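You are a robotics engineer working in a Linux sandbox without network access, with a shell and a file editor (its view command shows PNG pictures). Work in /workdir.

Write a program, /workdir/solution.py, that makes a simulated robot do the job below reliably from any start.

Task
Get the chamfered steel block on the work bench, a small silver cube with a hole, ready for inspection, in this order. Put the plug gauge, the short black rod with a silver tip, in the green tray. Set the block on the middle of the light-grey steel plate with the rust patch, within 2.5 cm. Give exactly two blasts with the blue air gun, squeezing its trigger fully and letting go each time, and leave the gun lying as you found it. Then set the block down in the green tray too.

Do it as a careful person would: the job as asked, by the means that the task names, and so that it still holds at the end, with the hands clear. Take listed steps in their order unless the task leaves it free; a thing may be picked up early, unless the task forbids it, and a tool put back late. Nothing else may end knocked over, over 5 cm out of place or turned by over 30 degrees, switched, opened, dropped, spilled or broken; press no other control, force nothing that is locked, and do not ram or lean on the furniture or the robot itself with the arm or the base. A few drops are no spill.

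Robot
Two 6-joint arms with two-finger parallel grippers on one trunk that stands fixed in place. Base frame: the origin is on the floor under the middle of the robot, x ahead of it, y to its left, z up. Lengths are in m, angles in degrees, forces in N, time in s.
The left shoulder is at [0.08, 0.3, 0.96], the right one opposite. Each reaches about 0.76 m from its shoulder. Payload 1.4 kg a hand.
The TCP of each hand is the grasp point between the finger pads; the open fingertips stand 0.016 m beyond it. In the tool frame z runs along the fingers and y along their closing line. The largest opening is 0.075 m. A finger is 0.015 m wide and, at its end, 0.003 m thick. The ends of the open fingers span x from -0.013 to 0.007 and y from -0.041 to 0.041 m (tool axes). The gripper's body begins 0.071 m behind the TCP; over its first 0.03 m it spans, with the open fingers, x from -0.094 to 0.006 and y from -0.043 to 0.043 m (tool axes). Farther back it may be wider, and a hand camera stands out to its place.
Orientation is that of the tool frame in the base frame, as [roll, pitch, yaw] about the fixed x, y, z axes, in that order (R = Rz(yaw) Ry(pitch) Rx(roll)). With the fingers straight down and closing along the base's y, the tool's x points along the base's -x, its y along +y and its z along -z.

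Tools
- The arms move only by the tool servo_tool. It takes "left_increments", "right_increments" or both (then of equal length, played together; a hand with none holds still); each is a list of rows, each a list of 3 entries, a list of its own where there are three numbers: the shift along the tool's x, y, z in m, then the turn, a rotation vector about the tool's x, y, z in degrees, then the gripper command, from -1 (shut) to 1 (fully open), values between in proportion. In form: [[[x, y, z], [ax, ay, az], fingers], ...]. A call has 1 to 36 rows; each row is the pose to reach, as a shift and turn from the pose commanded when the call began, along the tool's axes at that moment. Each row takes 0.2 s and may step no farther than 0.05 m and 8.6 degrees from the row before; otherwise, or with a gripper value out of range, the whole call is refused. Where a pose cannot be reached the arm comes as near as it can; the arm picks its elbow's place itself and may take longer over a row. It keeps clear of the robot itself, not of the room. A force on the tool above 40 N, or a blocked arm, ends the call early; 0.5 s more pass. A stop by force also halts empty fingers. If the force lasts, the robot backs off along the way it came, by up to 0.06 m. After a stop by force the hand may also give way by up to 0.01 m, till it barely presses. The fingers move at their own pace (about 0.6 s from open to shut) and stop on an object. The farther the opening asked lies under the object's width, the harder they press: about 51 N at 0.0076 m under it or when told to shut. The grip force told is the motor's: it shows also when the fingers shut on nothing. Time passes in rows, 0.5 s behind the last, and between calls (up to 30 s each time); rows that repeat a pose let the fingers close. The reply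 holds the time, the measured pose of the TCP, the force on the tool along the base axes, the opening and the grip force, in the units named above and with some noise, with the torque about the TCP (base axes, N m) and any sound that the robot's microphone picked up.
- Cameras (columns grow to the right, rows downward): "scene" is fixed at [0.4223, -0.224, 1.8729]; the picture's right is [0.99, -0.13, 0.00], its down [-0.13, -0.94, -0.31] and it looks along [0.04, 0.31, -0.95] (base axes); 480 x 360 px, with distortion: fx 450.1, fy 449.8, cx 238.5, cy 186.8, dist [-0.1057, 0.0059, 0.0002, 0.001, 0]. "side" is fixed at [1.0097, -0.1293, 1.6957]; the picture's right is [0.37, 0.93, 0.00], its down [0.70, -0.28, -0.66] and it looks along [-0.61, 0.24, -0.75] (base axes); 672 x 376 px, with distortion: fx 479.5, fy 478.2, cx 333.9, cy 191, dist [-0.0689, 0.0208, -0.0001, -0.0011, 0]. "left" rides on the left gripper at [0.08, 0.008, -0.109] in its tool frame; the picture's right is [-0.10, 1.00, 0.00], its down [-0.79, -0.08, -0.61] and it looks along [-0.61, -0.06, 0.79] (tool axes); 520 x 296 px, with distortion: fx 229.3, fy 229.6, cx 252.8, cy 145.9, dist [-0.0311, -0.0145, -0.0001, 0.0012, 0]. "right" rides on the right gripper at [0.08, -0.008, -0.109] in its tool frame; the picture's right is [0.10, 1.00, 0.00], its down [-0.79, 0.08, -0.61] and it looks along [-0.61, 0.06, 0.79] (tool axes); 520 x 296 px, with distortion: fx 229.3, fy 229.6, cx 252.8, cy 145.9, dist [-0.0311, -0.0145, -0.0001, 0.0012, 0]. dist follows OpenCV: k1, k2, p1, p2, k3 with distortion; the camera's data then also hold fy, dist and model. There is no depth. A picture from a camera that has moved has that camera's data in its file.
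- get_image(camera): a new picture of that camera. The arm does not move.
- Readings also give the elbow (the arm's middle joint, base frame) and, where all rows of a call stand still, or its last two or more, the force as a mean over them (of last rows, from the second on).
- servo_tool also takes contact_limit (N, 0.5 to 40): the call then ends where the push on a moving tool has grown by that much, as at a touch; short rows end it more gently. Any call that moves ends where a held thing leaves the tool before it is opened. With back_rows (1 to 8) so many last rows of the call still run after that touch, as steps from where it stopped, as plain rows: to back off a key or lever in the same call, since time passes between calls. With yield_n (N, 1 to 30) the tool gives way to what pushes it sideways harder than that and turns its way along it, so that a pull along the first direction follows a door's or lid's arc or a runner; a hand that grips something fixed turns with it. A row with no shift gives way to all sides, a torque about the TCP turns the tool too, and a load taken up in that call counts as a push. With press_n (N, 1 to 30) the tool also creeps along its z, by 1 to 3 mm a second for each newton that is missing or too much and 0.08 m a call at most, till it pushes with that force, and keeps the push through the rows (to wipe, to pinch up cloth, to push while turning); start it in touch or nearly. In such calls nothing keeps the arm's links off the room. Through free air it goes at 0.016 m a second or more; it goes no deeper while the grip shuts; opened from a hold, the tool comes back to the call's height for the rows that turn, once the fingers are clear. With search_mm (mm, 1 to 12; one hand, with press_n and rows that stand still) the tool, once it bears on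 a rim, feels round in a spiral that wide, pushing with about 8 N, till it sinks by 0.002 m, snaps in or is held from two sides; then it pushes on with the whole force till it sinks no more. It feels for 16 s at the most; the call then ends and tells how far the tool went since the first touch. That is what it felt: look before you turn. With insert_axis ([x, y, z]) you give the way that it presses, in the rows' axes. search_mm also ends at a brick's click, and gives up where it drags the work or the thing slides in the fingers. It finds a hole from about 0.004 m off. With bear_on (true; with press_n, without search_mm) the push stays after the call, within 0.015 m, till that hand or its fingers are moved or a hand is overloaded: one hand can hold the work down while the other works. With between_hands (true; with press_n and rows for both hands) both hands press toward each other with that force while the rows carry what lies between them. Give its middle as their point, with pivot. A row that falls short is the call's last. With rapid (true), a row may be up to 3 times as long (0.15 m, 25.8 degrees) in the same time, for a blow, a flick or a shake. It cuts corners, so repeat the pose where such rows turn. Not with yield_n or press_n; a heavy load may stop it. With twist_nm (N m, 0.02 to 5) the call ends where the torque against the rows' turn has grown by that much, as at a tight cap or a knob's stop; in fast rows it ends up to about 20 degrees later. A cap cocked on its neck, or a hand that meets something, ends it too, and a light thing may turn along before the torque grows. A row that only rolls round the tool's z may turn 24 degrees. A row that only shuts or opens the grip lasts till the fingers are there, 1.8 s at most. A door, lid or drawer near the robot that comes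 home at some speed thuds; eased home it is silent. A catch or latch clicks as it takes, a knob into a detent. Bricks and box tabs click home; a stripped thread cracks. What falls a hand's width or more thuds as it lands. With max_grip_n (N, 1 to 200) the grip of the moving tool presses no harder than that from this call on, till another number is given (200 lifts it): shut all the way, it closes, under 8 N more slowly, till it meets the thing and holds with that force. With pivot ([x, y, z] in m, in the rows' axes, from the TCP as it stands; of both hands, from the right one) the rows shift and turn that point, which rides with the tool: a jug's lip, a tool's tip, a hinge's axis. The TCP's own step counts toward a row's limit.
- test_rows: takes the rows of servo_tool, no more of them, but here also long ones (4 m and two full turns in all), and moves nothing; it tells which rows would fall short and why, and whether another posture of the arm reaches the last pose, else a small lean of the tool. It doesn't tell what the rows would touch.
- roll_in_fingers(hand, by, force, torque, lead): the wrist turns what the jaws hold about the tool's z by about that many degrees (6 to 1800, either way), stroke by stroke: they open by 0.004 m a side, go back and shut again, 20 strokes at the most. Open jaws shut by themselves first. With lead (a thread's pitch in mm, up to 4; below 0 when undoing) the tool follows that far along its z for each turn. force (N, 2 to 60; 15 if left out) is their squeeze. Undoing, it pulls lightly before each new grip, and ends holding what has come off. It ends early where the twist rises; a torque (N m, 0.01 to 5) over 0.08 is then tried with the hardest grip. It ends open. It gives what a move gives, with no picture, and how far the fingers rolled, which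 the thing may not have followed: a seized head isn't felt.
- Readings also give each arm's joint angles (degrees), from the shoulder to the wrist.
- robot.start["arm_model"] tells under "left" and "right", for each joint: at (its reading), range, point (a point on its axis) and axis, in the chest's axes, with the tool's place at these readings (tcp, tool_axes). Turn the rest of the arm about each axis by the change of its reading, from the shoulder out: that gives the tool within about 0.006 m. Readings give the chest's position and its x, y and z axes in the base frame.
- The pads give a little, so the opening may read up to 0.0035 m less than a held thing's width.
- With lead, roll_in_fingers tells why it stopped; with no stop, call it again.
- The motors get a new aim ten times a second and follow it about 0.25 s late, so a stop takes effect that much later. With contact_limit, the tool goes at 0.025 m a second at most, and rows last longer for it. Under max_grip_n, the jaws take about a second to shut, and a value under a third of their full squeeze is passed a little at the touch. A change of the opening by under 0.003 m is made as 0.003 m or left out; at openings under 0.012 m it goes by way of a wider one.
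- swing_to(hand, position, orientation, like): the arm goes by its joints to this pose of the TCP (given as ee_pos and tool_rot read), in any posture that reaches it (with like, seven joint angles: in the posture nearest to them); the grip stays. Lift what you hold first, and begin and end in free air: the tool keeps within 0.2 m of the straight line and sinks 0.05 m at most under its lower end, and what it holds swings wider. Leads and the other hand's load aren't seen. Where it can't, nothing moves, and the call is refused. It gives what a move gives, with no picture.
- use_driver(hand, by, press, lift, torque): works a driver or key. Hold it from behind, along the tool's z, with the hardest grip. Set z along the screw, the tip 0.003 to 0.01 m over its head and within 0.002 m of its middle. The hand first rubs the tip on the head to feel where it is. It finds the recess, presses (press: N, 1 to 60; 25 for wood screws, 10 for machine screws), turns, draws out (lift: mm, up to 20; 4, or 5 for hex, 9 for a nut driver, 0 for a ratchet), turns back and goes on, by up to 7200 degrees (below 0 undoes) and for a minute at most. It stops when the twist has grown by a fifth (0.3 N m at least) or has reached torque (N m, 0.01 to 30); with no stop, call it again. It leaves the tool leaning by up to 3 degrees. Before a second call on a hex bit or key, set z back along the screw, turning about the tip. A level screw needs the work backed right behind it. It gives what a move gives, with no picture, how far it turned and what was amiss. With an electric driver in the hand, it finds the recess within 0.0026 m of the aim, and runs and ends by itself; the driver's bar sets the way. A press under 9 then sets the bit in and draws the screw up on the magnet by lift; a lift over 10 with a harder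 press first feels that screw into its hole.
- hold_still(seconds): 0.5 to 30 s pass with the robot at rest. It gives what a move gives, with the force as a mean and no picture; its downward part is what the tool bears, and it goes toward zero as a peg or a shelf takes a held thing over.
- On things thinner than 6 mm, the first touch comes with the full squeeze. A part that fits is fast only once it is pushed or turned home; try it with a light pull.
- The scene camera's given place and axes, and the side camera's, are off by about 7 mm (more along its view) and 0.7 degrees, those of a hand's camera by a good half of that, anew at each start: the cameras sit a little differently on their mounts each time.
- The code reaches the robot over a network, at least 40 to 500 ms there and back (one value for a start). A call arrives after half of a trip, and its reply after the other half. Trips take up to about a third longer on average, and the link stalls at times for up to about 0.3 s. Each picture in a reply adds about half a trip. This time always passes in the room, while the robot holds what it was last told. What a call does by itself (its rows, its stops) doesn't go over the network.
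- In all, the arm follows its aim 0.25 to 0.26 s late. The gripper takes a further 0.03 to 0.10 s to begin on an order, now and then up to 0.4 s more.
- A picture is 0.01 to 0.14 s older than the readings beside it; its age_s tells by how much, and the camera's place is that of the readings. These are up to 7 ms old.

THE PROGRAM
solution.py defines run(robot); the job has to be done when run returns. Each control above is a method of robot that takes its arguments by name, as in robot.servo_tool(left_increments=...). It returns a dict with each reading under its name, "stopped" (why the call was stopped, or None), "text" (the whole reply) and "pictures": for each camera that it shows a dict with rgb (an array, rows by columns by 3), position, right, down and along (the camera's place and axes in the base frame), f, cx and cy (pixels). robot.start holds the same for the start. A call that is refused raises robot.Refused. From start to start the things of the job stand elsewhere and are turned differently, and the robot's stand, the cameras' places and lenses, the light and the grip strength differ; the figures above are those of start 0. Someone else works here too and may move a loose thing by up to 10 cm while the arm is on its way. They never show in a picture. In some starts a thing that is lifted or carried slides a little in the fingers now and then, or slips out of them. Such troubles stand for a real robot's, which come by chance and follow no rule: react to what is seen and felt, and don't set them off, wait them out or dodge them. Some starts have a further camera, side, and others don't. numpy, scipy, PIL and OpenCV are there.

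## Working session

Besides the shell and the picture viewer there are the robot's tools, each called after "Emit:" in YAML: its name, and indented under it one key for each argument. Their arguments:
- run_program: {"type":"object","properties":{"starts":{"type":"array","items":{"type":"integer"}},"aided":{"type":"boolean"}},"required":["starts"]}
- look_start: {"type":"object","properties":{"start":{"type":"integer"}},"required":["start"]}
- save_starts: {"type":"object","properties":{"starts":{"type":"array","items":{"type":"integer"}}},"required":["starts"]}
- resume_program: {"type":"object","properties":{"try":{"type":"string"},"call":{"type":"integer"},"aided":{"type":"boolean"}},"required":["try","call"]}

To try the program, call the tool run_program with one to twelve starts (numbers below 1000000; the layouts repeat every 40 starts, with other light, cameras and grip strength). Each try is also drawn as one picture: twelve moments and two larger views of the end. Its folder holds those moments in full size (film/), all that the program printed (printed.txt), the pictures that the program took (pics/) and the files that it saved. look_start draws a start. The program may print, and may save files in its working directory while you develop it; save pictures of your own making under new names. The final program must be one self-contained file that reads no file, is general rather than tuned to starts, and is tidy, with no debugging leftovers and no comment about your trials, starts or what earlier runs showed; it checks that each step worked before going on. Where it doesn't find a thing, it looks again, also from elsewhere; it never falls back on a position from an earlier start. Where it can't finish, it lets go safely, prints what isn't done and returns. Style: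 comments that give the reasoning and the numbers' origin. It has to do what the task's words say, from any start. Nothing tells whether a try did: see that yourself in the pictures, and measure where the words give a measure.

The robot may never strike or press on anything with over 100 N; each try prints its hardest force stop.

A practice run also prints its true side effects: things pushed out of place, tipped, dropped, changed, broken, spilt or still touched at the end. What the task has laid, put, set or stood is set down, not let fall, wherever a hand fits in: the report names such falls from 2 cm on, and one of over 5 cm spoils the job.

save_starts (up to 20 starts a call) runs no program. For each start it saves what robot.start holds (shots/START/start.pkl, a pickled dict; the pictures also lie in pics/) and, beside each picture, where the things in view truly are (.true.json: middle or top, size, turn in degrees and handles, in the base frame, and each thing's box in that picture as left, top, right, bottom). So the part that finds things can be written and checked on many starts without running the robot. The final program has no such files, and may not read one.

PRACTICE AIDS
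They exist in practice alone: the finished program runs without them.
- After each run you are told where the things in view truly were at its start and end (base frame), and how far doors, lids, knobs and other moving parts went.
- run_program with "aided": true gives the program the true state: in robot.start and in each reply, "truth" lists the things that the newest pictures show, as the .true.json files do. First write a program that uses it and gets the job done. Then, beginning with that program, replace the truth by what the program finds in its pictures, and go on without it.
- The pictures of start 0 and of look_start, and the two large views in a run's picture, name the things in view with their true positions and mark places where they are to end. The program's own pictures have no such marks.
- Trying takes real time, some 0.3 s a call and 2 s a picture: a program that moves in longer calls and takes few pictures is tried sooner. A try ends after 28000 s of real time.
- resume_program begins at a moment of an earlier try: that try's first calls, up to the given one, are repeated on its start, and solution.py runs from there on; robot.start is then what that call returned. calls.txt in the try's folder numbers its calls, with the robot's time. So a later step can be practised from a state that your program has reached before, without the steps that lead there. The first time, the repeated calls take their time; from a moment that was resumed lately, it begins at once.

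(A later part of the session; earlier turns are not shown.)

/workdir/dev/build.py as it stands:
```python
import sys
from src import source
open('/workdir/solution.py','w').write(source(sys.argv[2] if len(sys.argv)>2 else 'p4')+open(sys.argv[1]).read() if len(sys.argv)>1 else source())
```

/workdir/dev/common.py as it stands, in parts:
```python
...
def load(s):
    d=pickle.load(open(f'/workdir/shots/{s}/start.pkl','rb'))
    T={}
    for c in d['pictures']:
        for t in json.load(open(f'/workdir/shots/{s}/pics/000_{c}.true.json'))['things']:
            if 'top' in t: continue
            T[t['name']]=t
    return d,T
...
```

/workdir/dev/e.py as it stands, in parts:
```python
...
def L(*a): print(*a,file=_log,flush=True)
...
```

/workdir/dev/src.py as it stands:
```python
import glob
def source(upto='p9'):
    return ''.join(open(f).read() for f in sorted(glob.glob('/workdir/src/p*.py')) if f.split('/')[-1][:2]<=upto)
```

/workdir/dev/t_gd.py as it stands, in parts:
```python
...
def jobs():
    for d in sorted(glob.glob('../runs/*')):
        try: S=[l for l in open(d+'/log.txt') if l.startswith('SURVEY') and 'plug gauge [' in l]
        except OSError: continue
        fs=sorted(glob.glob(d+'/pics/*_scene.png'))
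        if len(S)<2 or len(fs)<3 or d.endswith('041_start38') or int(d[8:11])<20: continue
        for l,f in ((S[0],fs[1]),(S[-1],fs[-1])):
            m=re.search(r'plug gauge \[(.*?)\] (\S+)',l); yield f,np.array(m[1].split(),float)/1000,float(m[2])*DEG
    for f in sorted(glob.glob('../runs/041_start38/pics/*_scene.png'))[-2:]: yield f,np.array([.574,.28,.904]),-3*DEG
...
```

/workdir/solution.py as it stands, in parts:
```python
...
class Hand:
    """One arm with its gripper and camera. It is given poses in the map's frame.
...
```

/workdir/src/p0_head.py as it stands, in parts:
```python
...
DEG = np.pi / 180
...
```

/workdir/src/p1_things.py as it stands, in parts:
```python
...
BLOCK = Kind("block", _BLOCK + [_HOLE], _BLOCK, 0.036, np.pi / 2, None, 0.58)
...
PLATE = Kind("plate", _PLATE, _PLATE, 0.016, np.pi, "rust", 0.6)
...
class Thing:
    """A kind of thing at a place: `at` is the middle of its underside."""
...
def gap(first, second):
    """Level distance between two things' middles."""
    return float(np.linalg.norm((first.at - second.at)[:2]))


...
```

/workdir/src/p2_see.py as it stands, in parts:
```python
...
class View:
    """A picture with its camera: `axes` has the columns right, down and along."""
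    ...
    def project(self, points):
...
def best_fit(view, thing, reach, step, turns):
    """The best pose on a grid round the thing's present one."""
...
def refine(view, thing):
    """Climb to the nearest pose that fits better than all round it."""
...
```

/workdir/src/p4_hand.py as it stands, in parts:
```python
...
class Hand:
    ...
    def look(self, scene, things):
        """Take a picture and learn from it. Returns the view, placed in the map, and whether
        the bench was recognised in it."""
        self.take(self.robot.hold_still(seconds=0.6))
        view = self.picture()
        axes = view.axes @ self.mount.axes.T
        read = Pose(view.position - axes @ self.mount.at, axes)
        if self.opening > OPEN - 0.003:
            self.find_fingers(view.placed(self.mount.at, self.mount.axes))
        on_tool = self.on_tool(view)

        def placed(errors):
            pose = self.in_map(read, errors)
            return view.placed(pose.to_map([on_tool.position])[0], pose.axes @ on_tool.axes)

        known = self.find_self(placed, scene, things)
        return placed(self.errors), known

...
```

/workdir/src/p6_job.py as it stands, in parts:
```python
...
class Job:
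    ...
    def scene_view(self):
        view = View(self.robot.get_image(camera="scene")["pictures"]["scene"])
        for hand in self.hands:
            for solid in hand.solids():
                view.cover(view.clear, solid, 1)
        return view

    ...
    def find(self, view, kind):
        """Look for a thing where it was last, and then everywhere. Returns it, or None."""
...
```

Emit:
run_program:
  starts: [240,241,242,243,244,245,246,247,248,249,250,251]

```text
start 240: the program ran to its end; ended at 290 s after 171 calls; force stops 0; side effects: none; picture: runs/044_start240/film.png
truly, at the start (base frame, m): plug gauge middle [0.51, 0.0, 0.925], turned 180.0 degrees; green tray middle [0.56, 0.175, 0.914], turned -180.0 degrees; chamfered steel block middle [0.614, -0.118, 0.918], turned -118.0 degrees; steel plate middle [0.51, 0.0, 0.908], turned -90.0 degrees; blue air gun trigger middle [0.536, -0.18, 0.91], turned to -0.0 degrees (shut 0.0, open 14.0); green tray top [0.56, 0.175, 0.902], turned 179.0 degrees; steel slug middle [0.471, 0.48, 0.908], turned 180.0 degrees; steel slug middle [0.49, 0.461, 0.908], turned 180.0 degrees; air blow gun middle [0.503, -0.195, 0.911], turned -4.0 degrees; scrap tin middle [0.49, 0.48, 0.93], turned -180.0 degrees; steel slug middle [0.49, 0.499, 0.908], turned -180.0 degrees; steel slug middle [0.509, 0.48, 0.908], turned 180.0 degrees; wire brush middle [0.58, 0.66, 0.92], turned -100.0 degrees; vice jaw middle [0.738, 0.36, 0.943], slid to 0.0 (shut -0.03, open 0.052)
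truly, at the end (base frame, m): plug gauge middle [0.609, 0.128, 0.912], turned 171.0 degrees; green tray middle [0.56, 0.175, 0.914], turned -180.0 degrees; chamfered steel block middle [0.501, 0.139, 0.922], turned -112.0 degrees; steel plate middle [0.51, 0.0, 0.908], turned -90.0 degrees; blue air gun trigger middle [0.536, -0.184, 0.91], turned to -0.0 degrees (shut 0.0, open 14.0); green tray top [0.56, 0.175, 0.902], turned 179.0 degrees; steel slug middle [0.471, 0.48, 0.908], turned 180.0 degrees; scrap tin middle [0.49, 0.48, 0.93], turned -180.0 degrees; steel slug middle [0.49, 0.461, 0.908], turned 180.0 degrees; steel slug middle [0.49, 0.499, 0.908], turned -180.0 degrees; steel slug middle [0.509, 0.48, 0.908], turned 180.0 degrees; air blow gun middle [0.501, -0.195, 0.911], turned -10.0 degrees; wire brush middle [0.58, 0.66, 0.92], turned -100.0 degrees; vice jaw middle [0.738, 0.36, 0.943], slid to 0.0 (shut -0.03, open 0.052)
truly, parts that move: blue air gun trigger turns from 0 (shut) to 14 (open) degrees: -0 at the start, -0 to 14 on the way, -0 at the end; vice jaw slides from -30 (shut) to 52 (open) mm: 0 at the start, 0 to 0 on the way, 0 at the end; vice crank turns from 0 (shut) to 360 (open) degrees: 0 at the start, 0 to 0 on the way, 0 at the end
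Looking again: the plug gauge isn't where it was
Done: the plug gauge and the block are in the tray, and two blasts were given.

start 241: the program ran to its end; ended at 235 s after 180 calls; force stops 0; side effects: none; picture: runs/044_start241/film.png
truly, at the start (base frame, m): plug gauge middle [0.51, 0.0, 0.925], turned 180.0 degrees; green tray middle [0.603, 0.192, 0.914], turned -10.0 degrees; chamfered steel block middle [0.673, -0.093, 0.918], turned 134.0 degrees; steel plate middle [0.51, 0.0, 0.908], turned -90.0 degrees; blue air gun trigger middle [0.536, -0.18, 0.91], turned to -0.0 degrees (shut 0.0, open 14.0); green tray top [0.603, 0.192, 0.902], turned -11.0 degrees; steel slug middle [0.471, 0.48, 0.908], turned 180.0 degrees; air blow gun middle [0.503, -0.195, 0.911], turned -4.0 degrees; scrap tin middle [0.49, 0.48, 0.93], turned -180.0 degrees; steel slug middle [0.49, 0.499, 0.908], turned -180.0 degrees; wire brush middle [0.58, 0.66, 0.92], turned -100.0 degrees; vice jaw middle [0.738, 0.36, 0.943], slid to 0.0 (shut -0.03, open 0.052)
truly, at the end (base frame, m): plug gauge middle [0.643, 0.154, 0.912], turned 165.0 degrees; green tray middle [0.603, 0.192, 0.914], turned -10.0 degrees; chamfered steel block middle [0.543, 0.172, 0.922], turned 165.0 degrees; steel plate middle [0.51, 0.0, 0.908], turned -90.0 degrees; blue air gun trigger middle [0.532, -0.187, 0.91], turned to -0.0 degrees (shut 0.0, open 14.0); green tray top [0.603, 0.192, 0.902], turned -11.0 degrees; steel slug middle [0.471, 0.48, 0.908], turned 180.0 degrees; scrap tin middle [0.49, 0.48, 0.93], turned -180.0 degrees; steel slug middle [0.49, 0.499, 0.908], turned -180.0 degrees; air blow gun middle [0.499, -0.202, 0.911], turned -4.0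 degrees; wire brush middle [0.58, 0.66, 0.92], turned -100.0 degrees; vice jaw middle [0.738, 0.36, 0.943], slid to 0.0 (shut -0.03, open 0.052)
truly, parts that move: blue air gun trigger turns from 0 (shut) to 14 (open) degrees: -0 at the start, -0 to 14 on the way, -0 at the end; vice jaw slides from -30 (shut) to 52 (open) mm: 0 at the start, 0 to 0 on the way, 0 at the end; vice crank turns from 0 (shut) to 360 (open) degrees: 0 at the start, 0 to 0 on the way, 0 at the end
Looking again: the block isn't where it was
Done: the plug gauge and the block are in the tray, and two blasts were given.

start 242: the program ran to its end; ended at 292 s after 195 calls; force stops 0; side effects: none; picture: runs/044_start242/film.png
truly, at the start (base frame, m): plug gauge middle [0.56, 0.0, 0.925], turned 180.0 degrees; green tray middle [0.647, 0.18, 0.914], turned 174.0 degrees; chamfered steel block middle [0.524, -0.105, 0.918], turned -21.0 degrees; steel plate middle [0.56, 0.0, 0.908], turned -90.0 degrees; blue air gun trigger middle [0.586, -0.18, 0.91], turned to -0.0 degrees (shut 0.0, open 14.0); green tray top [0.647, 0.18, 0.902], turned 172.0 degrees; steel slug middle [0.54, 0.461, 0.908], turned 180.0 degrees; steel slug middle [0.521, 0.48, 0.908], turned 180.0 degrees; air blow gun middle [0.553, -0.195, 0.911], turned -4.0 degrees; scrap tin middle [0.54, 0.48, 0.93], turned -180.0 degrees; steel slug middle [0.559, 0.48, 0.908], turned 180.0 degrees; steel slug middle [0.54, 0.499, 0.908], turned -180.0 degrees; vice jaw middle [0.788, 0.36, 0.943], slid to 0.0 (shut -0.03, open 0.052); wire brush middle [0.63, 0.66, 0.92], turned -100.0 degrees
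truly, at the end (base frame, m): plug gauge middle [0.641, 0.14, 0.912], turned 163.0 degrees; green tray middle [0.647, 0.18, 0.914], turned 174.0 degrees; chamfered steel block middle [0.627, 0.21, 0.922], turned -20.0 degrees; steel plate middle [0.56, 0.0, 0.908], turned -90.0 degrees; blue air gun trigger middle [0.581, -0.184, 0.91], turned to -0.0 degrees (shut 0.0, open 14.0); green tray top [0.647, 0.18, 0.902], turned 173.0 degrees; steel slug middle [0.521, 0.48, 0.908], turned 180.0 degrees; scrap tin middle [0.54, 0.48, 0.93], turned -180.0 degrees; steel slug middle [0.54, 0.461, 0.908], turned 180.0 degrees; steel slug middle [0.54, 0.499, 0.908], turned -180.0 degrees; steel slug middle [0.559, 0.48, 0.908], turned 180.0 degrees; air blow gun middle [0.547, -0.197, 0.911], turned -6.0 degrees; wire brush middle [0.63, 0.66, 0.92], turned -100.0 degrees; vice jaw middle [0.788, 0.36, 0.943], slid to 0.0 (shut -0.03, open 0.052)
truly, parts that move: blue air gun trigger turns from 0 (shut) to 14 (open) degrees: -0 at the start, -0 to 14 on the way, -0 at the end; vice jaw slides from -30 (shut) to 52 (open) mm: 0 at the start, 0 to 0 on the way, 0 at the end; vice crank turns from 0 (shut) to 360 (open) degrees: 0 at the start, 0 to 0 on the way, 0 at the end
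Looking again: stopped in row 1 (left hand): the held thing left the tool; the commanded pose is now the measured one
Looking again: the block isn't where it was
Done: the plug gauge and the block are in the tray, and two blasts were given.

start 243: the program ran to its end; ended at 249 s after 163 calls; force stops 0; side effects: none; picture: runs/044_start243/film.png
truly, at the start (base frame, m): plug gauge middle [0.51, -0.05, 0.925], turned 180.0 degrees; green tray middle [0.56, 0.125, 0.914], turned -180.0 degrees; chamfered steel block middle [0.664, -0.168, 0.918], turned -132.0 degrees; steel plate middle [0.51, -0.05, 0.908], turned -90.0 degrees; blue air gun trigger middle [0.536, -0.23, 0.91], turned to -0.0 degrees (shut 0.0, open 14.0); green tray top [0.56, 0.125, 0.902], turned 179.0 degrees; steel slug middle [0.471, 0.43, 0.908], turned 180.0 degrees; scrap tin middle [0.49, 0.43, 0.93], turned -180.0 degrees; steel slug middle [0.49, 0.449, 0.908], turned -180.0 degrees; steel slug middle [0.509, 0.43, 0.908], turned 180.0 degrees; air blow gun middle [0.503, -0.245, 0.911], turned -4.0 degrees; wire brush middle [0.58, 0.61, 0.92], turned -100.0 degrees; vice jaw middle [0.738, 0.31, 0.943], slid to 0.0 (shut -0.03, open 0.052)
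truly, at the end (base frame, m): plug gauge middle [0.609, 0.077, 0.912], turned 167.0 degrees; green tray middle [0.56, 0.125, 0.914], turned -180.0 degrees; chamfered steel block middle [0.506, 0.089, 0.922], turned -115.0 degrees; steel plate middle [0.51, -0.05, 0.908], turned -90.0 degrees; blue air gun trigger middle [0.533, -0.24, 0.91], turned to -0.0 degrees (shut 0.0, open 14.0); green tray top [0.56, 0.125, 0.902], turned 179.0 degrees; steel slug middle [0.471, 0.43, 0.908], turned 180.0 degrees; scrap tin middle [0.49, 0.43, 0.93], turned -180.0 degrees; steel slug middle [0.49, 0.449, 0.908], turned -180.0 degrees; steel slug middle [0.509, 0.43, 0.908], turned 180.0 degrees; air blow gun middle [0.499, -0.253, 0.911], turned -7.0 degrees; wire brush middle [0.58, 0.61, 0.92], turned -100.0 degrees; vice jaw middle [0.738, 0.31, 0.943], slid to 0.0 (shut -0.03, open 0.052)
truly, parts that move: blue air gun trigger turns from 0 (shut) to 14 (open) degrees: -0 at the start, -0 to 14 on the way, -0 at the end; vice jaw slides from -30 (shut) to 52 (open) mm: 0 at the start, 0 to 0 on the way, 0 at the end; vice crank turns from 0 (shut) to 360 (open) degrees: 0 at the start, 0 to 0 on the way, 0 at the end
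Done: the plug gauge and the block are in the tray, and two blasts were given.

start 244: the program ran to its end; ended at 285 s after 180 calls; force stops 0; side effects: none; picture: runs/044_start244/film.png
truly, at the start (base frame, m): plug gauge middle [0.608, 0.099, 0.925], turned 135.0 degrees; green tray middle [0.793, 0.163, 0.914], turned 134.0 degrees; chamfered steel block middle [0.654, -0.132, 0.918], turned 149.0 degrees; steel plate middle [0.608, 0.099, 0.908], turned -135.0 degrees; blue air gun trigger middle [0.499, -0.046, 0.91], turned to -0.0 degrees (shut 0.0, open 14.0); green tray top [0.793, 0.163, 0.902], turned 133.0 degrees; air blow gun middle [0.465, -0.033, 0.911], turned -49.0 degrees
truly, at the end (base frame, m): plug gauge middle [0.744, 0.153, 0.912], turned 146.0 degrees; green tray middle [0.793, 0.163, 0.914], turned 134.0 degrees; chamfered steel block middle [0.737, 0.215, 0.922], turned 172.0 degrees; steel plate middle [0.608, 0.099, 0.908], turned -135.0 degrees; blue air gun trigger middle [0.497, -0.05, 0.91], turned to -0.0 degrees (shut 0.0, open 14.0); green tray top [0.793, 0.163, 0.902], turned 133.0 degrees; air blow gun middle [0.464, -0.036, 0.911], turned -50.0 degrees
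truly, parts that move: blue air gun trigger turns from 0 (shut) to 14 (open) degrees: -0 at the start, -0 to 14 on the way, -0 at the end; vice jaw slides from -30 (shut) to 52 (open) mm: 0 at the start, 0 to 0 on the way, 0 at the end; vice crank turns from 0 (shut) to 360 (open) degrees: 0 at the start, 0 to 0 on the way, 0 at the end
Done: the plug gauge and the block are in the tray, and two blasts were given.

start 245: the program ran to its end; ended at 235 s after 170 calls; force stops 0; side effects: none; picture: runs/044_start245/film.png
truly, at the start (base frame, m): plug gauge middle [0.56, -0.05, 0.925], turned 180.0 degrees; green tray middle [0.61, 0.125, 0.914], turned -180.0 degrees; chamfered steel block middle [0.676, -0.159, 0.918], turned 173.0 degrees; steel plate middle [0.56, -0.05, 0.908], turned -90.0 degrees; blue air gun trigger middle [0.586, -0.23, 0.91], turned to -0.0 degrees (shut 0.0, open 14.0); green tray top [0.61, 0.125, 0.902], turned 179.0 degrees; steel slug middle [0.521, 0.43, 0.908], turned 180.0 degrees; steel slug middle [0.54, 0.411, 0.908], turned 180.0 degrees; scrap tin middle [0.54, 0.43, 0.93], turned -180.0 degrees; steel slug middle [0.54, 0.449, 0.908], turned -180.0 degrees; steel slug middle [0.559, 0.43, 0.908], turned 180.0 degrees; air blow gun middle [0.553, -0.245, 0.911], turned -4.0 degrees; wire brush middle [0.63, 0.61, 0.92], turned -100.0 degrees; vice jaw middle [0.788, 0.31, 0.943], slid to 0.0 (shut -0.03, open 0.052)
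truly, at the end (base frame, m): plug gauge middle [0.66, 0.097, 0.912], turned 150.0 degrees; green tray middle [0.61, 0.125, 0.914], turned -180.0 degrees; chamfered steel block middle [0.553, 0.087, 0.922], turned -105.0 degrees; steel plate middle [0.56, -0.05, 0.908], turned -90.0 degrees; blue air gun trigger middle [0.58, -0.232, 0.91], turned to -0.0 degrees (shut 0.0, open 14.0); green tray top [0.61, 0.125, 0.902], turned 179.0 degrees; steel slug middle [0.521, 0.43, 0.908], turned 180.0 degrees; scrap tin middle [0.54, 0.43, 0.93], turned -180.0 degrees; steel slug middle [0.54, 0.411, 0.908], turned 180.0 degrees; steel slug middle [0.54, 0.449, 0.908], turned -180.0 degrees; steel slug middle [0.559, 0.43, 0.908], turned 180.0 degrees; air blow gun middle [0.546, -0.245, 0.911], turned -7.0 degrees; wire brush middle [0.63, 0.61, 0.92], turned -100.0 degrees
truly, parts that move: blue air gun trigger turns from 0 (shut) to 14 (open) degrees: -0 at the start, -0 to 14 on the way, -0 at the end; vice jaw slides from -30 (shut) to 52 (open) mm: 0 at the start, 0 to 0 on the way, 0 at the end; vice crank turns from 0 (shut) to 360 (open) degrees: 0 at the start, 0 to 0 on the way, 0 at the end
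Done: the plug gauge and the block are in the tray, and two blasts were given.

start 246: the program ran to its end; ended at 253 s after 179 calls; force stops 0; side effects: none; picture: runs/044_start246/film.png
truly, at the start (base frame, m): plug gauge middle [0.51, -0.05, 0.925], turned 180.0 degrees; green tray middle [0.581, 0.146, 0.914], turned -14.0 degrees; chamfered steel block middle [0.661, -0.151, 0.918], turned -111.0 degrees; steel plate middle [0.51, -0.05, 0.908], turned -90.0 degrees; blue air gun trigger middle [0.536, -0.23, 0.91], turned to -0.0 degrees (shut 0.0, open 14.0); green tray top [0.581, 0.146, 0.902], turned -15.0 degrees; steel slug middle [0.471, 0.43, 0.908], turned 180.0 degrees; scrap tin middle [0.49, 0.43, 0.93], turned -180.0 degrees; steel slug middle [0.49, 0.449, 0.908], turned -180.0 degrees; air blow gun middle [0.503, -0.245, 0.911], turned -4.0 degrees; steel slug middle [0.509, 0.43, 0.908], turned 180.0 degrees; wire brush middle [0.58, 0.61, 0.92], turned -100.0 degrees; vice jaw middle [0.738, 0.31, 0.943], slid to 0.0 (shut -0.03, open 0.052)
truly, at the end (base frame, m): plug gauge middle [0.532, 0.111, 0.912], turned 157.0 degrees; green tray middle [0.581, 0.146, 0.914], turned -14.0 degrees; chamfered steel block middle [0.6, 0.153, 0.922], turned -16.0 degrees; steel plate middle [0.51, -0.05, 0.908], turned -90.0 degrees; blue air gun trigger middle [0.533, -0.235, 0.91], turned to -0.0 degrees (shut 0.0, open 14.0); green tray top [0.581, 0.146, 0.902], turned -15.0 degrees; steel slug middle [0.471, 0.43, 0.908], turned 180.0 degrees; scrap tin middle [0.49, 0.43, 0.93], turned -180.0 degrees; steel slug middle [0.49, 0.449, 0.908], turned -180.0 degrees; steel slug middle [0.509, 0.43, 0.908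], turned 180.0 degrees; air blow gun middle [0.499, -0.248, 0.911], turned -6.0 degrees; wire brush middle [0.58, 0.61, 0.92], turned -100.0 degrees; vice jaw middle [0.738, 0.31, 0.943], slid to 0.0 (shut -0.03, open 0.052)
truly, parts that move: blue air gun trigger turns from 0 (shut) to 14 (open) degrees: -0 at the start, -0 to 14 on the way, -0 at the end; vice jaw slides from -30 (shut) to 52 (open) mm: 0 at the start, 0 to 0 on the way, 0 at the end; vice crank turns from 0 (shut) to 360 (open) degrees: 0 at the start, 0 to 0 on the way, 0 at the end
Looking again: the plug gauge isn't where it was
Done: the plug gauge and the block are in the tray, and two blasts were given.

start 247: the program ran to its end; ended at 328 s after 199 calls; force stops 0; side effects: none; picture: runs/044_start247/film.png
truly, at the start (base frame, m): plug gauge middle [0.51, -0.05, 0.925], turned 180.0 degrees; green tray middle [0.573, 0.156, 0.914], turned -24.0 degrees; chamfered steel block middle [0.682, -0.147, 0.918], turned 116.0 degrees; steel plate middle [0.51, -0.05, 0.908], turned -90.0 degrees; blue air gun trigger middle [0.536, -0.23, 0.91], turned to -0.0 degrees (shut 0.0, open 14.0); green tray top [0.573, 0.156, 0.902], turned -25.0 degrees; steel slug middle [0.471, 0.43, 0.908], turned 180.0 degrees; steel slug middle [0.49, 0.411, 0.908], turned 180.0 degrees; scrap tin middle [0.49, 0.43, 0.93], turned -180.0 degrees; steel slug middle [0.49, 0.449, 0.908], turned -180.0 degrees; air blow gun middle [0.503, -0.245, 0.911], turned -4.0 degrees; steel slug middle [0.509, 0.43, 0.908], turned 180.0 degrees; wire brush middle [0.58, 0.61, 0.92], turned -100.0 degrees; vice jaw middle [0.738, 0.31, 0.943], slid to 0.0 (shut -0.03, open 0.052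)
truly, at the end (base frame, m): plug gauge middle [0.521, 0.129, 0.912], turned 150.0 degrees; green tray middle [0.573, 0.156, 0.914], turned -24.0 degrees; chamfered steel block middle [0.618, 0.096, 0.922], turned 160.0 degrees; steel plate middle [0.51, -0.05, 0.908], turned -90.0 degrees; blue air gun trigger middle [0.535, -0.234, 0.91], turned to -0.0 degrees (shut 0.0, open 14.0); green tray top [0.573, 0.156, 0.902], turned -25.0 degrees; steel slug middle [0.471, 0.43, 0.908], turned 180.0 degrees; scrap tin middle [0.49, 0.43, 0.93], turned -180.0 degrees; steel slug middle [0.49, 0.411, 0.908], turned 180.0 degrees; steel slug middle [0.49, 0.449, 0.908], turned -180.0 degrees; steel slug middle [0.509, 0.43, 0.908], turned 180.0 degrees; air blow gun middle [0.501, -0.247, 0.911], turned -6.0 degrees; wire brush middle [0.58, 0.61, 0.92], turned -100.0 degrees; vice jaw middle [0.738, 0.31, 0.943], slid to 0.0 (shut -0.03, open 0.052)
truly, parts that move: blue air gun trigger turns from 0 (shut) to 14 (open) degrees: -0 at the start, -0 to 14 on the way, -0 at the end; vice jaw slides from -30 (shut) to 52 (open) mm: 0 at the start, 0 to 0 on the way, 0 at the end; vice crank turns from 0 (shut) to 360 (open) degrees: 0 at the start, 0 to 0 on the way, 0 at the end
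Looking again: the plug gauge isn't where it was
Looking again: stopped in row 2 (right hand): the held thing left the tool; the commanded pose is now the measured one
Done: the plug gauge and the block are in the tray, and two blasts were given.

start 248: the program ran to its end; ended at 259 s after 167 calls; force stops 0; side effects: none; picture: runs/044_start248/film.png
truly, at the start (base frame, m): plug gauge middle [0.56, 0.0, 0.925], turned 180.0 degrees; green tray middle [0.596, 0.174, 0.914], turned -177.0 degrees; chamfered steel block middle [0.71, -0.092, 0.918], turned 15.0 degrees; steel plate middle [0.56, 0.0, 0.908], turned -90.0 degrees; blue air gun trigger middle [0.586, -0.18, 0.91], turned to -0.0 degrees (shut 0.0, open 14.0); green tray top [0.596, 0.174, 0.902], turned -178.0 degrees; air blow gun middle [0.553, -0.195, 0.911], turned -4.0 degrees; steel slug middle [0.54, 0.461, 0.908], turned 180.0 degrees; scrap tin middle [0.54, 0.48, 0.93], turned -180.0 degrees; steel slug middle [0.54, 0.499, 0.908], turned -180.0 degrees
truly, at the end (base frame, m): plug gauge middle [0.645, 0.128, 0.912], turned 175.0 degrees; green tray middle [0.596, 0.174, 0.914], turned -177.0 degrees; chamfered steel block middle [0.545, 0.139, 0.922], turned 72.0 degrees; steel plate middle [0.56, 0.0, 0.908], turned -90.0 degrees; blue air gun trigger middle [0.583, -0.183, 0.91], turned to -0.0 degrees (shut 0.0, open 14.0); green tray top [0.596, 0.174, 0.902], turned -178.0 degrees; scrap tin middle [0.54, 0.48, 0.93], turned -180.0 degrees; steel slug middle [0.54, 0.461, 0.908], turned 180.0 degrees; steel slug middle [0.54, 0.499, 0.908], turned -180.0 degrees; air blow gun middle [0.549, -0.196, 0.911], turned -7.0 degrees; wire brush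 middle [0.63, 0.66, 0.92], turned -100.0 degrees
truly, parts that move: blue air gun trigger turns from 0 (shut) to 14 (open) degrees: -0 at the start, -0 to 14 on the way, -0 at the end; vice jaw slides from -30 (shut) to 52 (open) mm: 0 at the start, 0 to 0 on the way, 0 at the end; vice crank turns from 0 (shut) to 360 (open) degrees: 0 at the start, 0 to 0 on the way, 0 at the end
Done: the plug gauge and the block are in the tray, and two blasts were given.

start 249: the program ran to its end; ended at 224 s after 157 calls; force stops 1, the hardest at 40 N; side effects: none; picture: runs/044_start249/film.png
truly, at the start (base frame, m): plug gauge middle [0.51, 0.0, 0.925], turned 180.0 degrees; green tray middle [0.601, 0.185, 0.914], turned -1.0 degrees; chamfered steel block middle [0.52, -0.102, 0.918], turned -102.0 degrees; steel plate middle [0.51, 0.0, 0.908], turned -90.0 degrees; blue air gun trigger middle [0.536, -0.18, 0.91], turned to -0.0 degrees (shut 0.0, open 14.0); green tray top [0.601, 0.185, 0.902], turned -2.0 degrees; steel slug middle [0.471, 0.48, 0.908], turned 180.0 degrees; steel slug middle [0.49, 0.461, 0.908], turned 180.0 degrees; scrap tin middle [0.49, 0.48, 0.93], turned -180.0 degrees; air blow gun middle [0.503, -0.195, 0.911], turned -4.0 degrees; steel slug middle [0.49, 0.499, 0.908], turned -180.0 degrees; steel slug middle [0.509, 0.48, 0.908], turned 180.0 degrees; wire brush middle [0.58, 0.66, 0.92], turned -100.0 degrees; vice jaw middle [0.738, 0.36, 0.943], slid to 0.0 (shut -0.03, open 0.052)
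truly, at the end (base frame, m): plug gauge middle [0.629, 0.139, 0.912], turned 174.0 degrees; green tray middle [0.601, 0.185, 0.914], turned -1.0 degrees; chamfered steel block middle [0.527, 0.148, 0.922], turned -97.0 degrees; steel plate middle [0.51, 0.0, 0.908], turned -90.0 degrees; blue air gun trigger middle [0.528, -0.187, 0.91], turned to -0.0 degrees (shut 0.0, open 14.0); green tray top [0.601, 0.185, 0.902], turned -2.0 degrees; steel slug middle [0.471, 0.48, 0.908], turned 180.0 degrees; scrap tin middle [0.49, 0.48, 0.93], turned -180.0 degrees; steel slug middle [0.49, 0.461, 0.908], turned 180.0 degrees; steel slug middle [0.49, 0.499, 0.908], turned -180.0 degrees; steel slug middle [0.509, 0.48, 0.908], turned 180.0 degrees; air blow gun middle [0.495, -0.201, 0.911], turned -4.0 degrees; wire brush middle [0.58, 0.66, 0.92], turned -100.0 degrees; vice jaw middle [0.738, 0.36, 0.943], slid to 0.0 (shut -0.03, open 0.052)
truly, parts that move: blue air gun trigger turns from 0 (shut) to 14 (open) degrees: -0 at the start, -0 to 14 on the way, -0 at the end; vice jaw slides from -30 (shut) to 52 (open) mm: 0 at the start, 0 to 0 on the way, 0 at the end; vice crank turns from 0 (shut) to 360 (open) degrees: 0 at the start, 0 to 0 on the way, 0 at the end
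Done: the plug gauge and the block are in the tray, and two blasts were given.

start 250: the program ran to its end; ended at 432 s after 255 calls; force stops 0; side effects: none; picture: runs/044_start250/film.png
truly, at the start (base frame, m): plug gauge middle [0.61, 0.0, 0.925], turned 180.0 degrees; green tray middle [0.64, 0.204, 0.914], turned -11.0 degrees; chamfered steel block middle [0.807, -0.112, 0.918], turned -129.0 degrees; steel plate middle [0.61, 0.0, 0.908], turned -90.0 degrees; blue air gun trigger middle [0.636, -0.18, 0.91], turned to -0.0 degrees (shut 0.0, open 14.0); green tray top [0.64, 0.204, 0.902], turned -12.0 degrees; steel slug middle [0.571, 0.48, 0.908], turned 180.0 degrees; air blow gun middle [0.603, -0.195, 0.911], turned -4.0 degrees; scrap tin middle [0.59, 0.48, 0.93], turned -180.0 degrees; steel slug middle [0.59, 0.499, 0.908], turned -180.0 degrees; steel slug middle [0.609, 0.48, 0.908], turned 180.0 degrees; wire brush middle [0.68, 0.66, 0.92], turned -100.0 degrees; vice jaw middle [0.838, 0.36, 0.943], slid to 0.0 (shut -0.03, open 0.052)
truly, at the end (base frame, m): plug gauge middle [0.705, 0.153, 0.912], turned 166.0 degrees; green tray middle [0.64, 0.204, 0.914], turned -11.0 degrees; chamfered steel block middle [0.607, 0.177, 0.922], turned -102.0 degrees; steel plate middle [0.61, 0.0, 0.908], turned -90.0 degrees; blue air gun trigger middle [0.632, -0.184, 0.91], turned to -0.0 degrees (shut 0.0, open 14.0); green tray top [0.64, 0.204, 0.902], turned -12.0 degrees; steel slug middle [0.571, 0.48, 0.908], turned 180.0 degrees; scrap tin middle [0.59, 0.48, 0.93], turned -180.0 degrees; steel slug middle [0.59, 0.499, 0.908], turned -180.0 degrees; steel slug middle [0.609, 0.48, 0.908], turned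 180.0 degrees; air blow gun middle [0.599, -0.198, 0.911], turned -6.0 degrees; wire brush middle [0.68, 0.66, 0.92], turned -100.0 degrees
truly, parts that move: blue air gun trigger turns from 0 (shut) to 14 (open) degrees: -0 at the start, -0 to 14 on the way, -0 at the end; vice jaw slides from -30 (shut) to 52 (open) mm: 0 at the start, 0 to 0 on the way, 0 at the end; vice crank turns from 0 (shut) to 360 (open) degrees: 0 at the start, 0 to 0 on the way, 0 at the end
Looking again: the plug gauge isn't where it was
Done: the plug gauge and the block are in the tray, and two blasts were given.

start 251: the program ran to its end; ended at 234 s after 167 calls; force stops 0; side effects: none; picture: runs/044_start251/film.png
truly, at the start (base frame, m): plug gauge middle [0.56, 0.0, 0.925], turned 180.0 degrees; green tray middle [0.61, 0.175, 0.914], turned -180.0 degrees; chamfered steel block middle [0.552, -0.113, 0.918], turned -13.0 degrees; steel plate middle [0.56, 0.0, 0.908], turned -90.0 degrees; blue air gun trigger middle [0.586, -0.18, 0.91], turned to -0.0 degrees (shut 0.0, open 14.0); green tray top [0.61, 0.175, 0.902], turned 179.0 degrees; steel slug middle [0.54, 0.461, 0.908], turned 180.0 degrees; steel slug middle [0.521, 0.48, 0.908], turned 180.0 degrees; air blow gun middle [0.553, -0.195, 0.911], turned -4.0 degrees; scrap tin middle [0.54, 0.48, 0.93], turned -180.0 degrees; steel slug middle [0.559, 0.48, 0.908], turned 180.0 degrees; steel slug middle [0.54, 0.499, 0.908], turned -180.0 degrees; vice jaw middle [0.788, 0.36, 0.943], slid to 0.0 (shut -0.03, open 0.052); wire brush middle [0.63, 0.66, 0.92], turned -100.0 degrees
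truly, at the end (base frame, m): plug gauge middle [0.655, 0.137, 0.912], turned 175.0 degrees; green tray middle [0.61, 0.175, 0.914], turned -180.0 degrees; chamfered steel block middle [0.552, 0.14, 0.922], turned -18.0 degrees; steel plate middle [0.56, 0.0, 0.908], turned -90.0 degrees; blue air gun trigger middle [0.582, -0.184, 0.91], turned to -0.0 degrees (shut 0.0, open 14.0); green tray top [0.61, 0.175, 0.902], turned 179.0 degrees; steel slug middle [0.521, 0.48, 0.908], turned 180.0 degrees; scrap tin middle [0.54, 0.48, 0.93], turned -180.0 degrees; steel slug middle [0.54, 0.461, 0.908], turned 180.0 degrees; steel slug middle [0.54, 0.499, 0.908], turned -180.0 degrees; steel slug middle [0.559, 0.48, 0.908], turned 180.0 degrees; air blow gun middle [0.548, -0.195, 0.911], turned -10.0 degrees; wire brush middle [0.63, 0.66, 0.92], turned -100.0 degrees
truly, parts that move: blue air gun trigger turns from 0 (shut) to 14 (open) degrees: -0 at the start, -0 to 14 on the way, -0 at the end; vice jaw slides from -30 (shut) to 52 (open) mm: 0 at the start, 0 to 0 on the way, 0 at the end; vice crank turns from 0 (shut) to 360 (open) degrees: 0 at the start, 0 to 0 on the way, 0 at the end
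Looking again: the block isn't where it was
Done: the plug gauge and the block are in the tray, and two blasts were given.
```

```bash
cd /workdir/dev; cat > check.py <<'E'
"""block-to-plate distance in the scene picture taken with the fingers round the trigger"""
import sys,glob,json
from multiprocessing import Pool
from src import source
exec(source('p9'))
def pic(f):
    p=json.load(open(f[:-4]+'.json')); p['rgb']=cv2.imread(f)[...,::-1].copy(); return p
def one(d):
    calls=[l.split() for l in open(d+'/calls.txt')]; kinds=[c[3] for c in calls]
    fs=sorted(glob.glob(d+'/pics/*_scene.png')); v=View(pic(fs[1]))
    j=Job.__new__(Job); j.things={}; j.backdrops={}; j.slipped=False; j.scene=v; plate=j.find(v,PLATE)
    # the squeeze: a scene picture followed by three or more finger commands before the next picture
    out=[]
    for f in fs:
        n=int(f.split('/')[-1][:3]); i=next((i for i in (n-2,n-1,n) if 0<=i<len(kinds) and kinds[i]=='get_image'),None)
        if i is None: continue
        rest=kinds[i+1:]; k=rest.index('get_image') if 'get_image' in rest else len(rest)
        if rest[:k].count('hold_still')>=4:
            v=View(pic(f)); p=refine(v,plate); g=Thing(BLOCK,p.at+[0,0,.016],0)
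            b=refine(v,best_fit(v,g,.04,.002,np.arange(0,90,6)*DEG))
            crop=cv2.resize(cv2.getRectSubPix(v.rgb,(160,160),tuple(map(float,v.project(p.at+[0,-.05,0])))),None,fx=1.5,fy=1.5)
            out.append((f"{d.split('start')[-1]}: {gap(p,b)*1000:.0f} mm (scores {p.score:.2f} {b.score:.2f}), finger commands {rest[:k].count('hold_still')}",crop))
    return out
R=sum(Pool(2).map(one,sorted(sum((glob.glob(f'/workdir/runs/{a}_*') for a in sys.argv[1:]),[]))),[])
print('\n'.join(r[0] for r in R)); C=[r[1] for r in R]; C+=[C[0]*0]*(-len(C)%6)
cv2.imwrite('o.png',np.vstack([np.hstack(C[i:i+6]) for i in range(0,len(C),6)])[...,::-1])
E
python3 check.py 044; ls ../runs/044_start249; grep -v "servo_tool$\|get_image$\|hold_still$" ../runs/044_start249/calls.txt | head
```

```text
calls.txt
film
film.png
pics
printed.txt
solution.pyTraceback (most recent call last):
  File "/workdir/dev/check.py", line 25, in <module>
    print('\n'.join(r[0] for r in R)); C=[r[1] for r in R]; C+=[C[0]*0]*(-len(C)%6)
                                                                ~^^^
IndexError: list index out of range
```

View /workdir/dev/o.png

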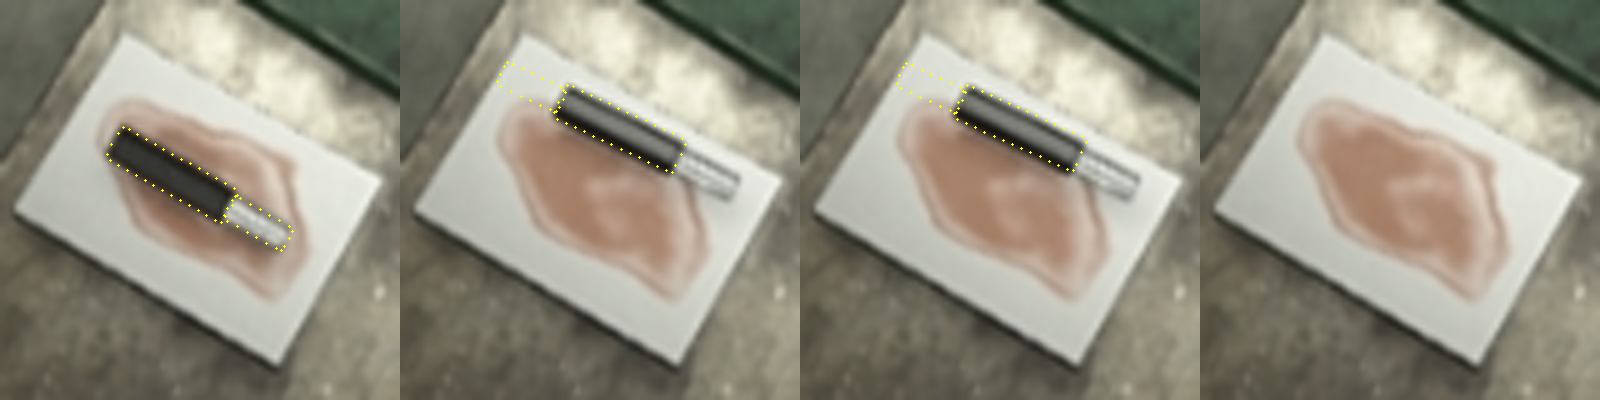

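```bash
cd /workdir/runs/044_start249; ls pics | grep png | tr '\n' ' '; echo; awk '{printf "%s:%s%s ", $1, substr($4,1,1), ($4=="servo_tool"?"":"@"$2)}' calls.txt
```

```text
000_left.png 000_right.png 000_scene.png 000_side.png 004_scene.png 008_left.png 013_right.png 020_left.png 024_left.png 038_left.png 040_left.png 042_left.png 045_left.png 046_scene.png 061_scene.png 066_right.png 070_right.png 082_right.png 087_right.png 089_right.png 090_scene.png 105_scene.png 109_right.png 113_right.png 117_scene.png 136_scene.png 141_left.png 144_left.png 157_left.png 161_left.png 163_left.png 165_left.png 166_scene.png 182_scene.png 
1:s 2:s 3:g@5.6 4:s 5:h@23.7 6:g@23.9 7:s 8:s 9:h@33.1 10:g@33.2 11:s 12:s 13:s 14:h@53.0 15:g@53.2 16:s 17:h@56.2 18:g@56.4 19:s 20:h@59.2 21:s 22:s 23:s 24:s 25:h@64.8 26:s 27:s 28:s 29:s 30:g@68.5 31:s 32:g@70.1 33:s 34:g@71.8 35:s 36:g@73.4 37:g@73.7 38:s 39:s 40:s 41:s 42:s 43:s 44:h@82.2 45:s 46:s 47:h@86.1 48:s 49:g@90.2 50:s 51:s 52:h@99.0 53:g@99.2 54:s 55:h@102.7 56:g@102.9 57:s 58:s 59:s 60:s 61:h@110.3 62:s 63:s 64:s 65:s 66:s 67:g@115.1 68:s 69:s 70:s 71:g@118.5 72:s 73:g@120.2 74:g@120.5 75:s 76:s 77:s 78:s 79:s 80:s 81:s 82:h@129.4 83:s 84:s 85:h@133.0 86:s 87:g@137.2 88:s 89:s 90:h@142.4 91:g@142.6 92:s 93:h@145.9 94:g@146.1 95:s 96:s 97:s 98:g@150.4 99:s 100:h@153.4 101:s 102:s 103:s 104:s 105:s 106:h@159.5 107:s 108:h@162.2 109:s 110:h@164.7 111:s 112:s 113:s 114:s 115:g@171.3 116:s 117:s 118:h@183.6 119:g@183.7 120:s 121:h@186.8 122:g@187.0 123:s 124:s 125:s 126:s 127:s 128:s 129:h@196.0 130:s 131:s 132:s 133:s 134:g@199.9 135:s 136:s 137:g@202.2 138:s 139:g@203.6 140:s 141:g@205.1 142:g@205.4 143:s 144:s 145:s 146:s 147:s 148:s 149:s 150:s 151:h@216.4 152:s 153:s 154:s 155:h@220.8 156:s 157:g@224.3 
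```

```bash
cd /workdir/dev; python3 - <<'E'
s=open('check.py').read()
s=s.replace("""    for f in fs:
        n=int(f.split('/')[-1][:3]); i=next((i for i in (n-2,n-1,n) if 0<=i<len(kinds) and kinds[i]=='get_image'),None)
        if i is None: continue
""","""    al=[f for f in sorted(glob.glob(d+'/pics/*.png')) if '/000_' not in f]; gi=[i for i,k in enumerate(kinds) if k=='get_image']; assert len(al)==len(gi)
    for f,i in zip(al,gi):
        if 'scene' not in f: continue
""").replace("rest[:k].count('hold_still')>=4","rest[:k].count('hold_still')>=4 and rest[1]=='hold_still'")
open('check.py','w').write(s)
E
python3 check.py 044
```

```text
240: 7 mm (scores 0.94 0.87), finger commands 4
241: 2 mm (scores 0.80 0.76), finger commands 4
242: 10 mm (scores 0.90 0.80), finger commands 4
243: 9 mm (scores 0.90 0.76), finger commands 4
244: 10 mm (scores 0.86 0.81), finger commands 4
245: 4 mm (scores 0.94 0.87), finger commands 4
246: 6 mm (scores 0.89 0.82), finger commands 4
247: 7 mm (scores 0.91 0.84), finger commands 4
248: 5 mm (scores 0.87 0.81), finger commands 4
249: 5 mm (scores 0.92 0.83), finger commands 4
250: 2 mm (scores 0.91 0.81), finger commands 4
251: 5 mm (scores 0.89 0.81), finger commands 4
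```

View /workdir/dev/o.png

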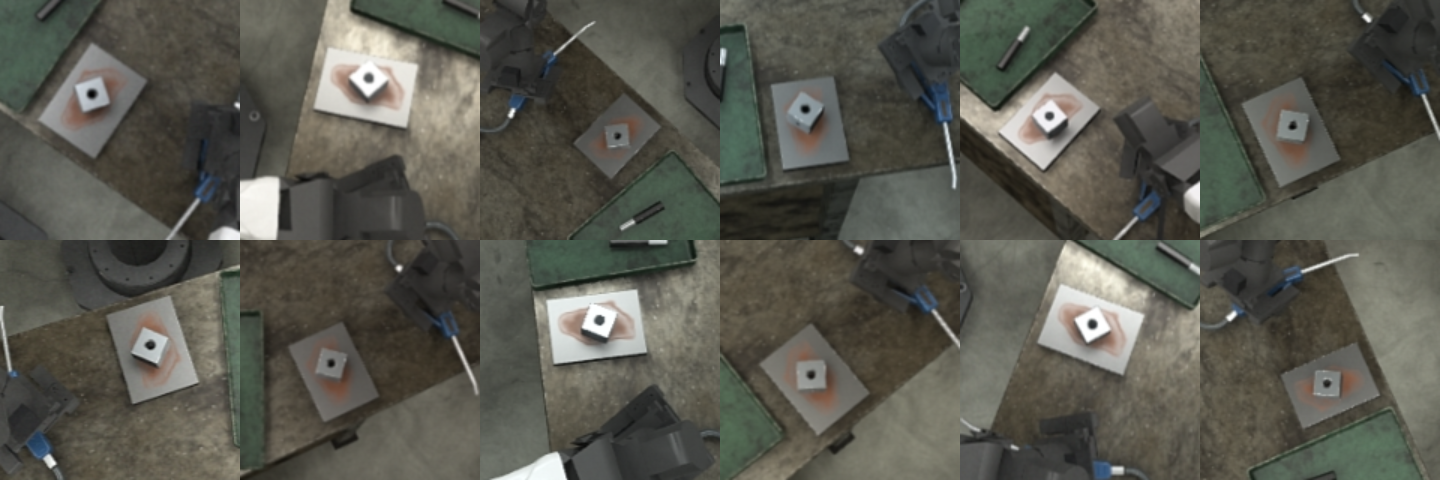

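```bash
cd /workdir/dev; cp ../solution.py final_v1.py; cat log.py > e.py; cat >> e.py <<'E'
_dr2=Hand.drive
def _drive2(h,aims,**k):
    r=_dr2(h,aims,**k)
    if r or 'force' in (h.reply.get('stopped') or ''): L('STOP',h.reply['text'][:400].replace('\n',' | '))
    return r
Hand.drive=_drive2
E
python3 build.py e.py p9
```

```text
(no output)
```

Emit:
run_program:
  starts: [249]
  aided: true

```text
start 249: the program ran to its end; ended at 222 s after 152 calls; force stops 0; side effects: none; picture: runs/045_start249/film.png
truly, at the start (base frame, m): plug gauge middle [0.51, 0.0, 0.925], turned 180.0 degrees; green tray middle [0.601, 0.185, 0.914], turned -1.0 degrees; chamfered steel block middle [0.52, -0.102, 0.918], turned -102.0 degrees; steel plate middle [0.51, 0.0, 0.908], turned -90.0 degrees; blue air gun trigger middle [0.536, -0.18, 0.91], turned to -0.0 degrees (shut 0.0, open 14.0); green tray top [0.601, 0.185, 0.902], turned -2.0 degrees; steel slug middle [0.471, 0.48, 0.908], turned 180.0 degrees; steel slug middle [0.49, 0.461, 0.908], turned 180.0 degrees; scrap tin middle [0.49, 0.48, 0.93], turned -180.0 degrees; air blow gun middle [0.503, -0.195, 0.911], turned -4.0 degrees; steel slug middle [0.49, 0.499, 0.908], turned -180.0 degrees; steel slug middle [0.509, 0.48, 0.908], turned 180.0 degrees; wire brush middle [0.58, 0.66, 0.92], turned -100.0 degrees; vice jaw middle [0.738, 0.36, 0.943], slid to 0.0 (shut -0.03, open 0.052)
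truly, at the end (base frame, m): plug gauge middle [0.631, 0.137, 0.912], turned 174.0 degrees; green tray middle [0.601, 0.185, 0.914], turned -1.0 degrees; chamfered steel block middle [0.542, 0.146, 0.922], turned -98.0 degrees; steel plate middle [0.51, 0.0, 0.908], turned -90.0 degrees; blue air gun trigger middle [0.53, -0.186, 0.91], turned to -0.0 degrees (shut 0.0, open 14.0); green tray top [0.601, 0.185, 0.902], turned -2.0 degrees; steel slug middle [0.471, 0.48, 0.908], turned 180.0 degrees; scrap tin middle [0.49, 0.48, 0.93], turned -180.0 degrees; steel slug middle [0.49, 0.461, 0.908], turned 180.0 degrees; steel slug middle [0.49, 0.499, 0.908], turned -180.0 degrees; steel slug middle [0.509, 0.48, 0.908], turned 180.0 degrees; air blow gun middle [0.495, -0.198, 0.911], turned -9.0 degrees; wire brush middle [0.58, 0.66, 0.92], turned -100.0 degrees; vice jaw middle [0.738, 0.36, 0.943], slid to 0.0 (shut -0.03, open 0.052)
truly, parts that move: blue air gun trigger turns from 0 (shut) to 14 (open) degrees: -0 at the start, -0 to 14 on the way, -0 at the end; vice jaw slides from -30 (shut) to 52 (open) mm: 0 at the start, 0 to 0 on the way, 0 at the end; vice crank turns from 0 (shut) to 360 (open) degrees: 0 at the start, 0 to 0 on the way, 0 at the end
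Done: the plug gauge and the block are in the tray, and two blasts were given.
```

```bash
cd /workdir/dev; cp final_v1.py ../solution.py; d=$(ls -d ../runs/*_start249 | tail -1); echo $d; grep -n -B7 -A8 STOP $d/log.txt | cut -c1-330
```

```text
../runs/045_start249
```

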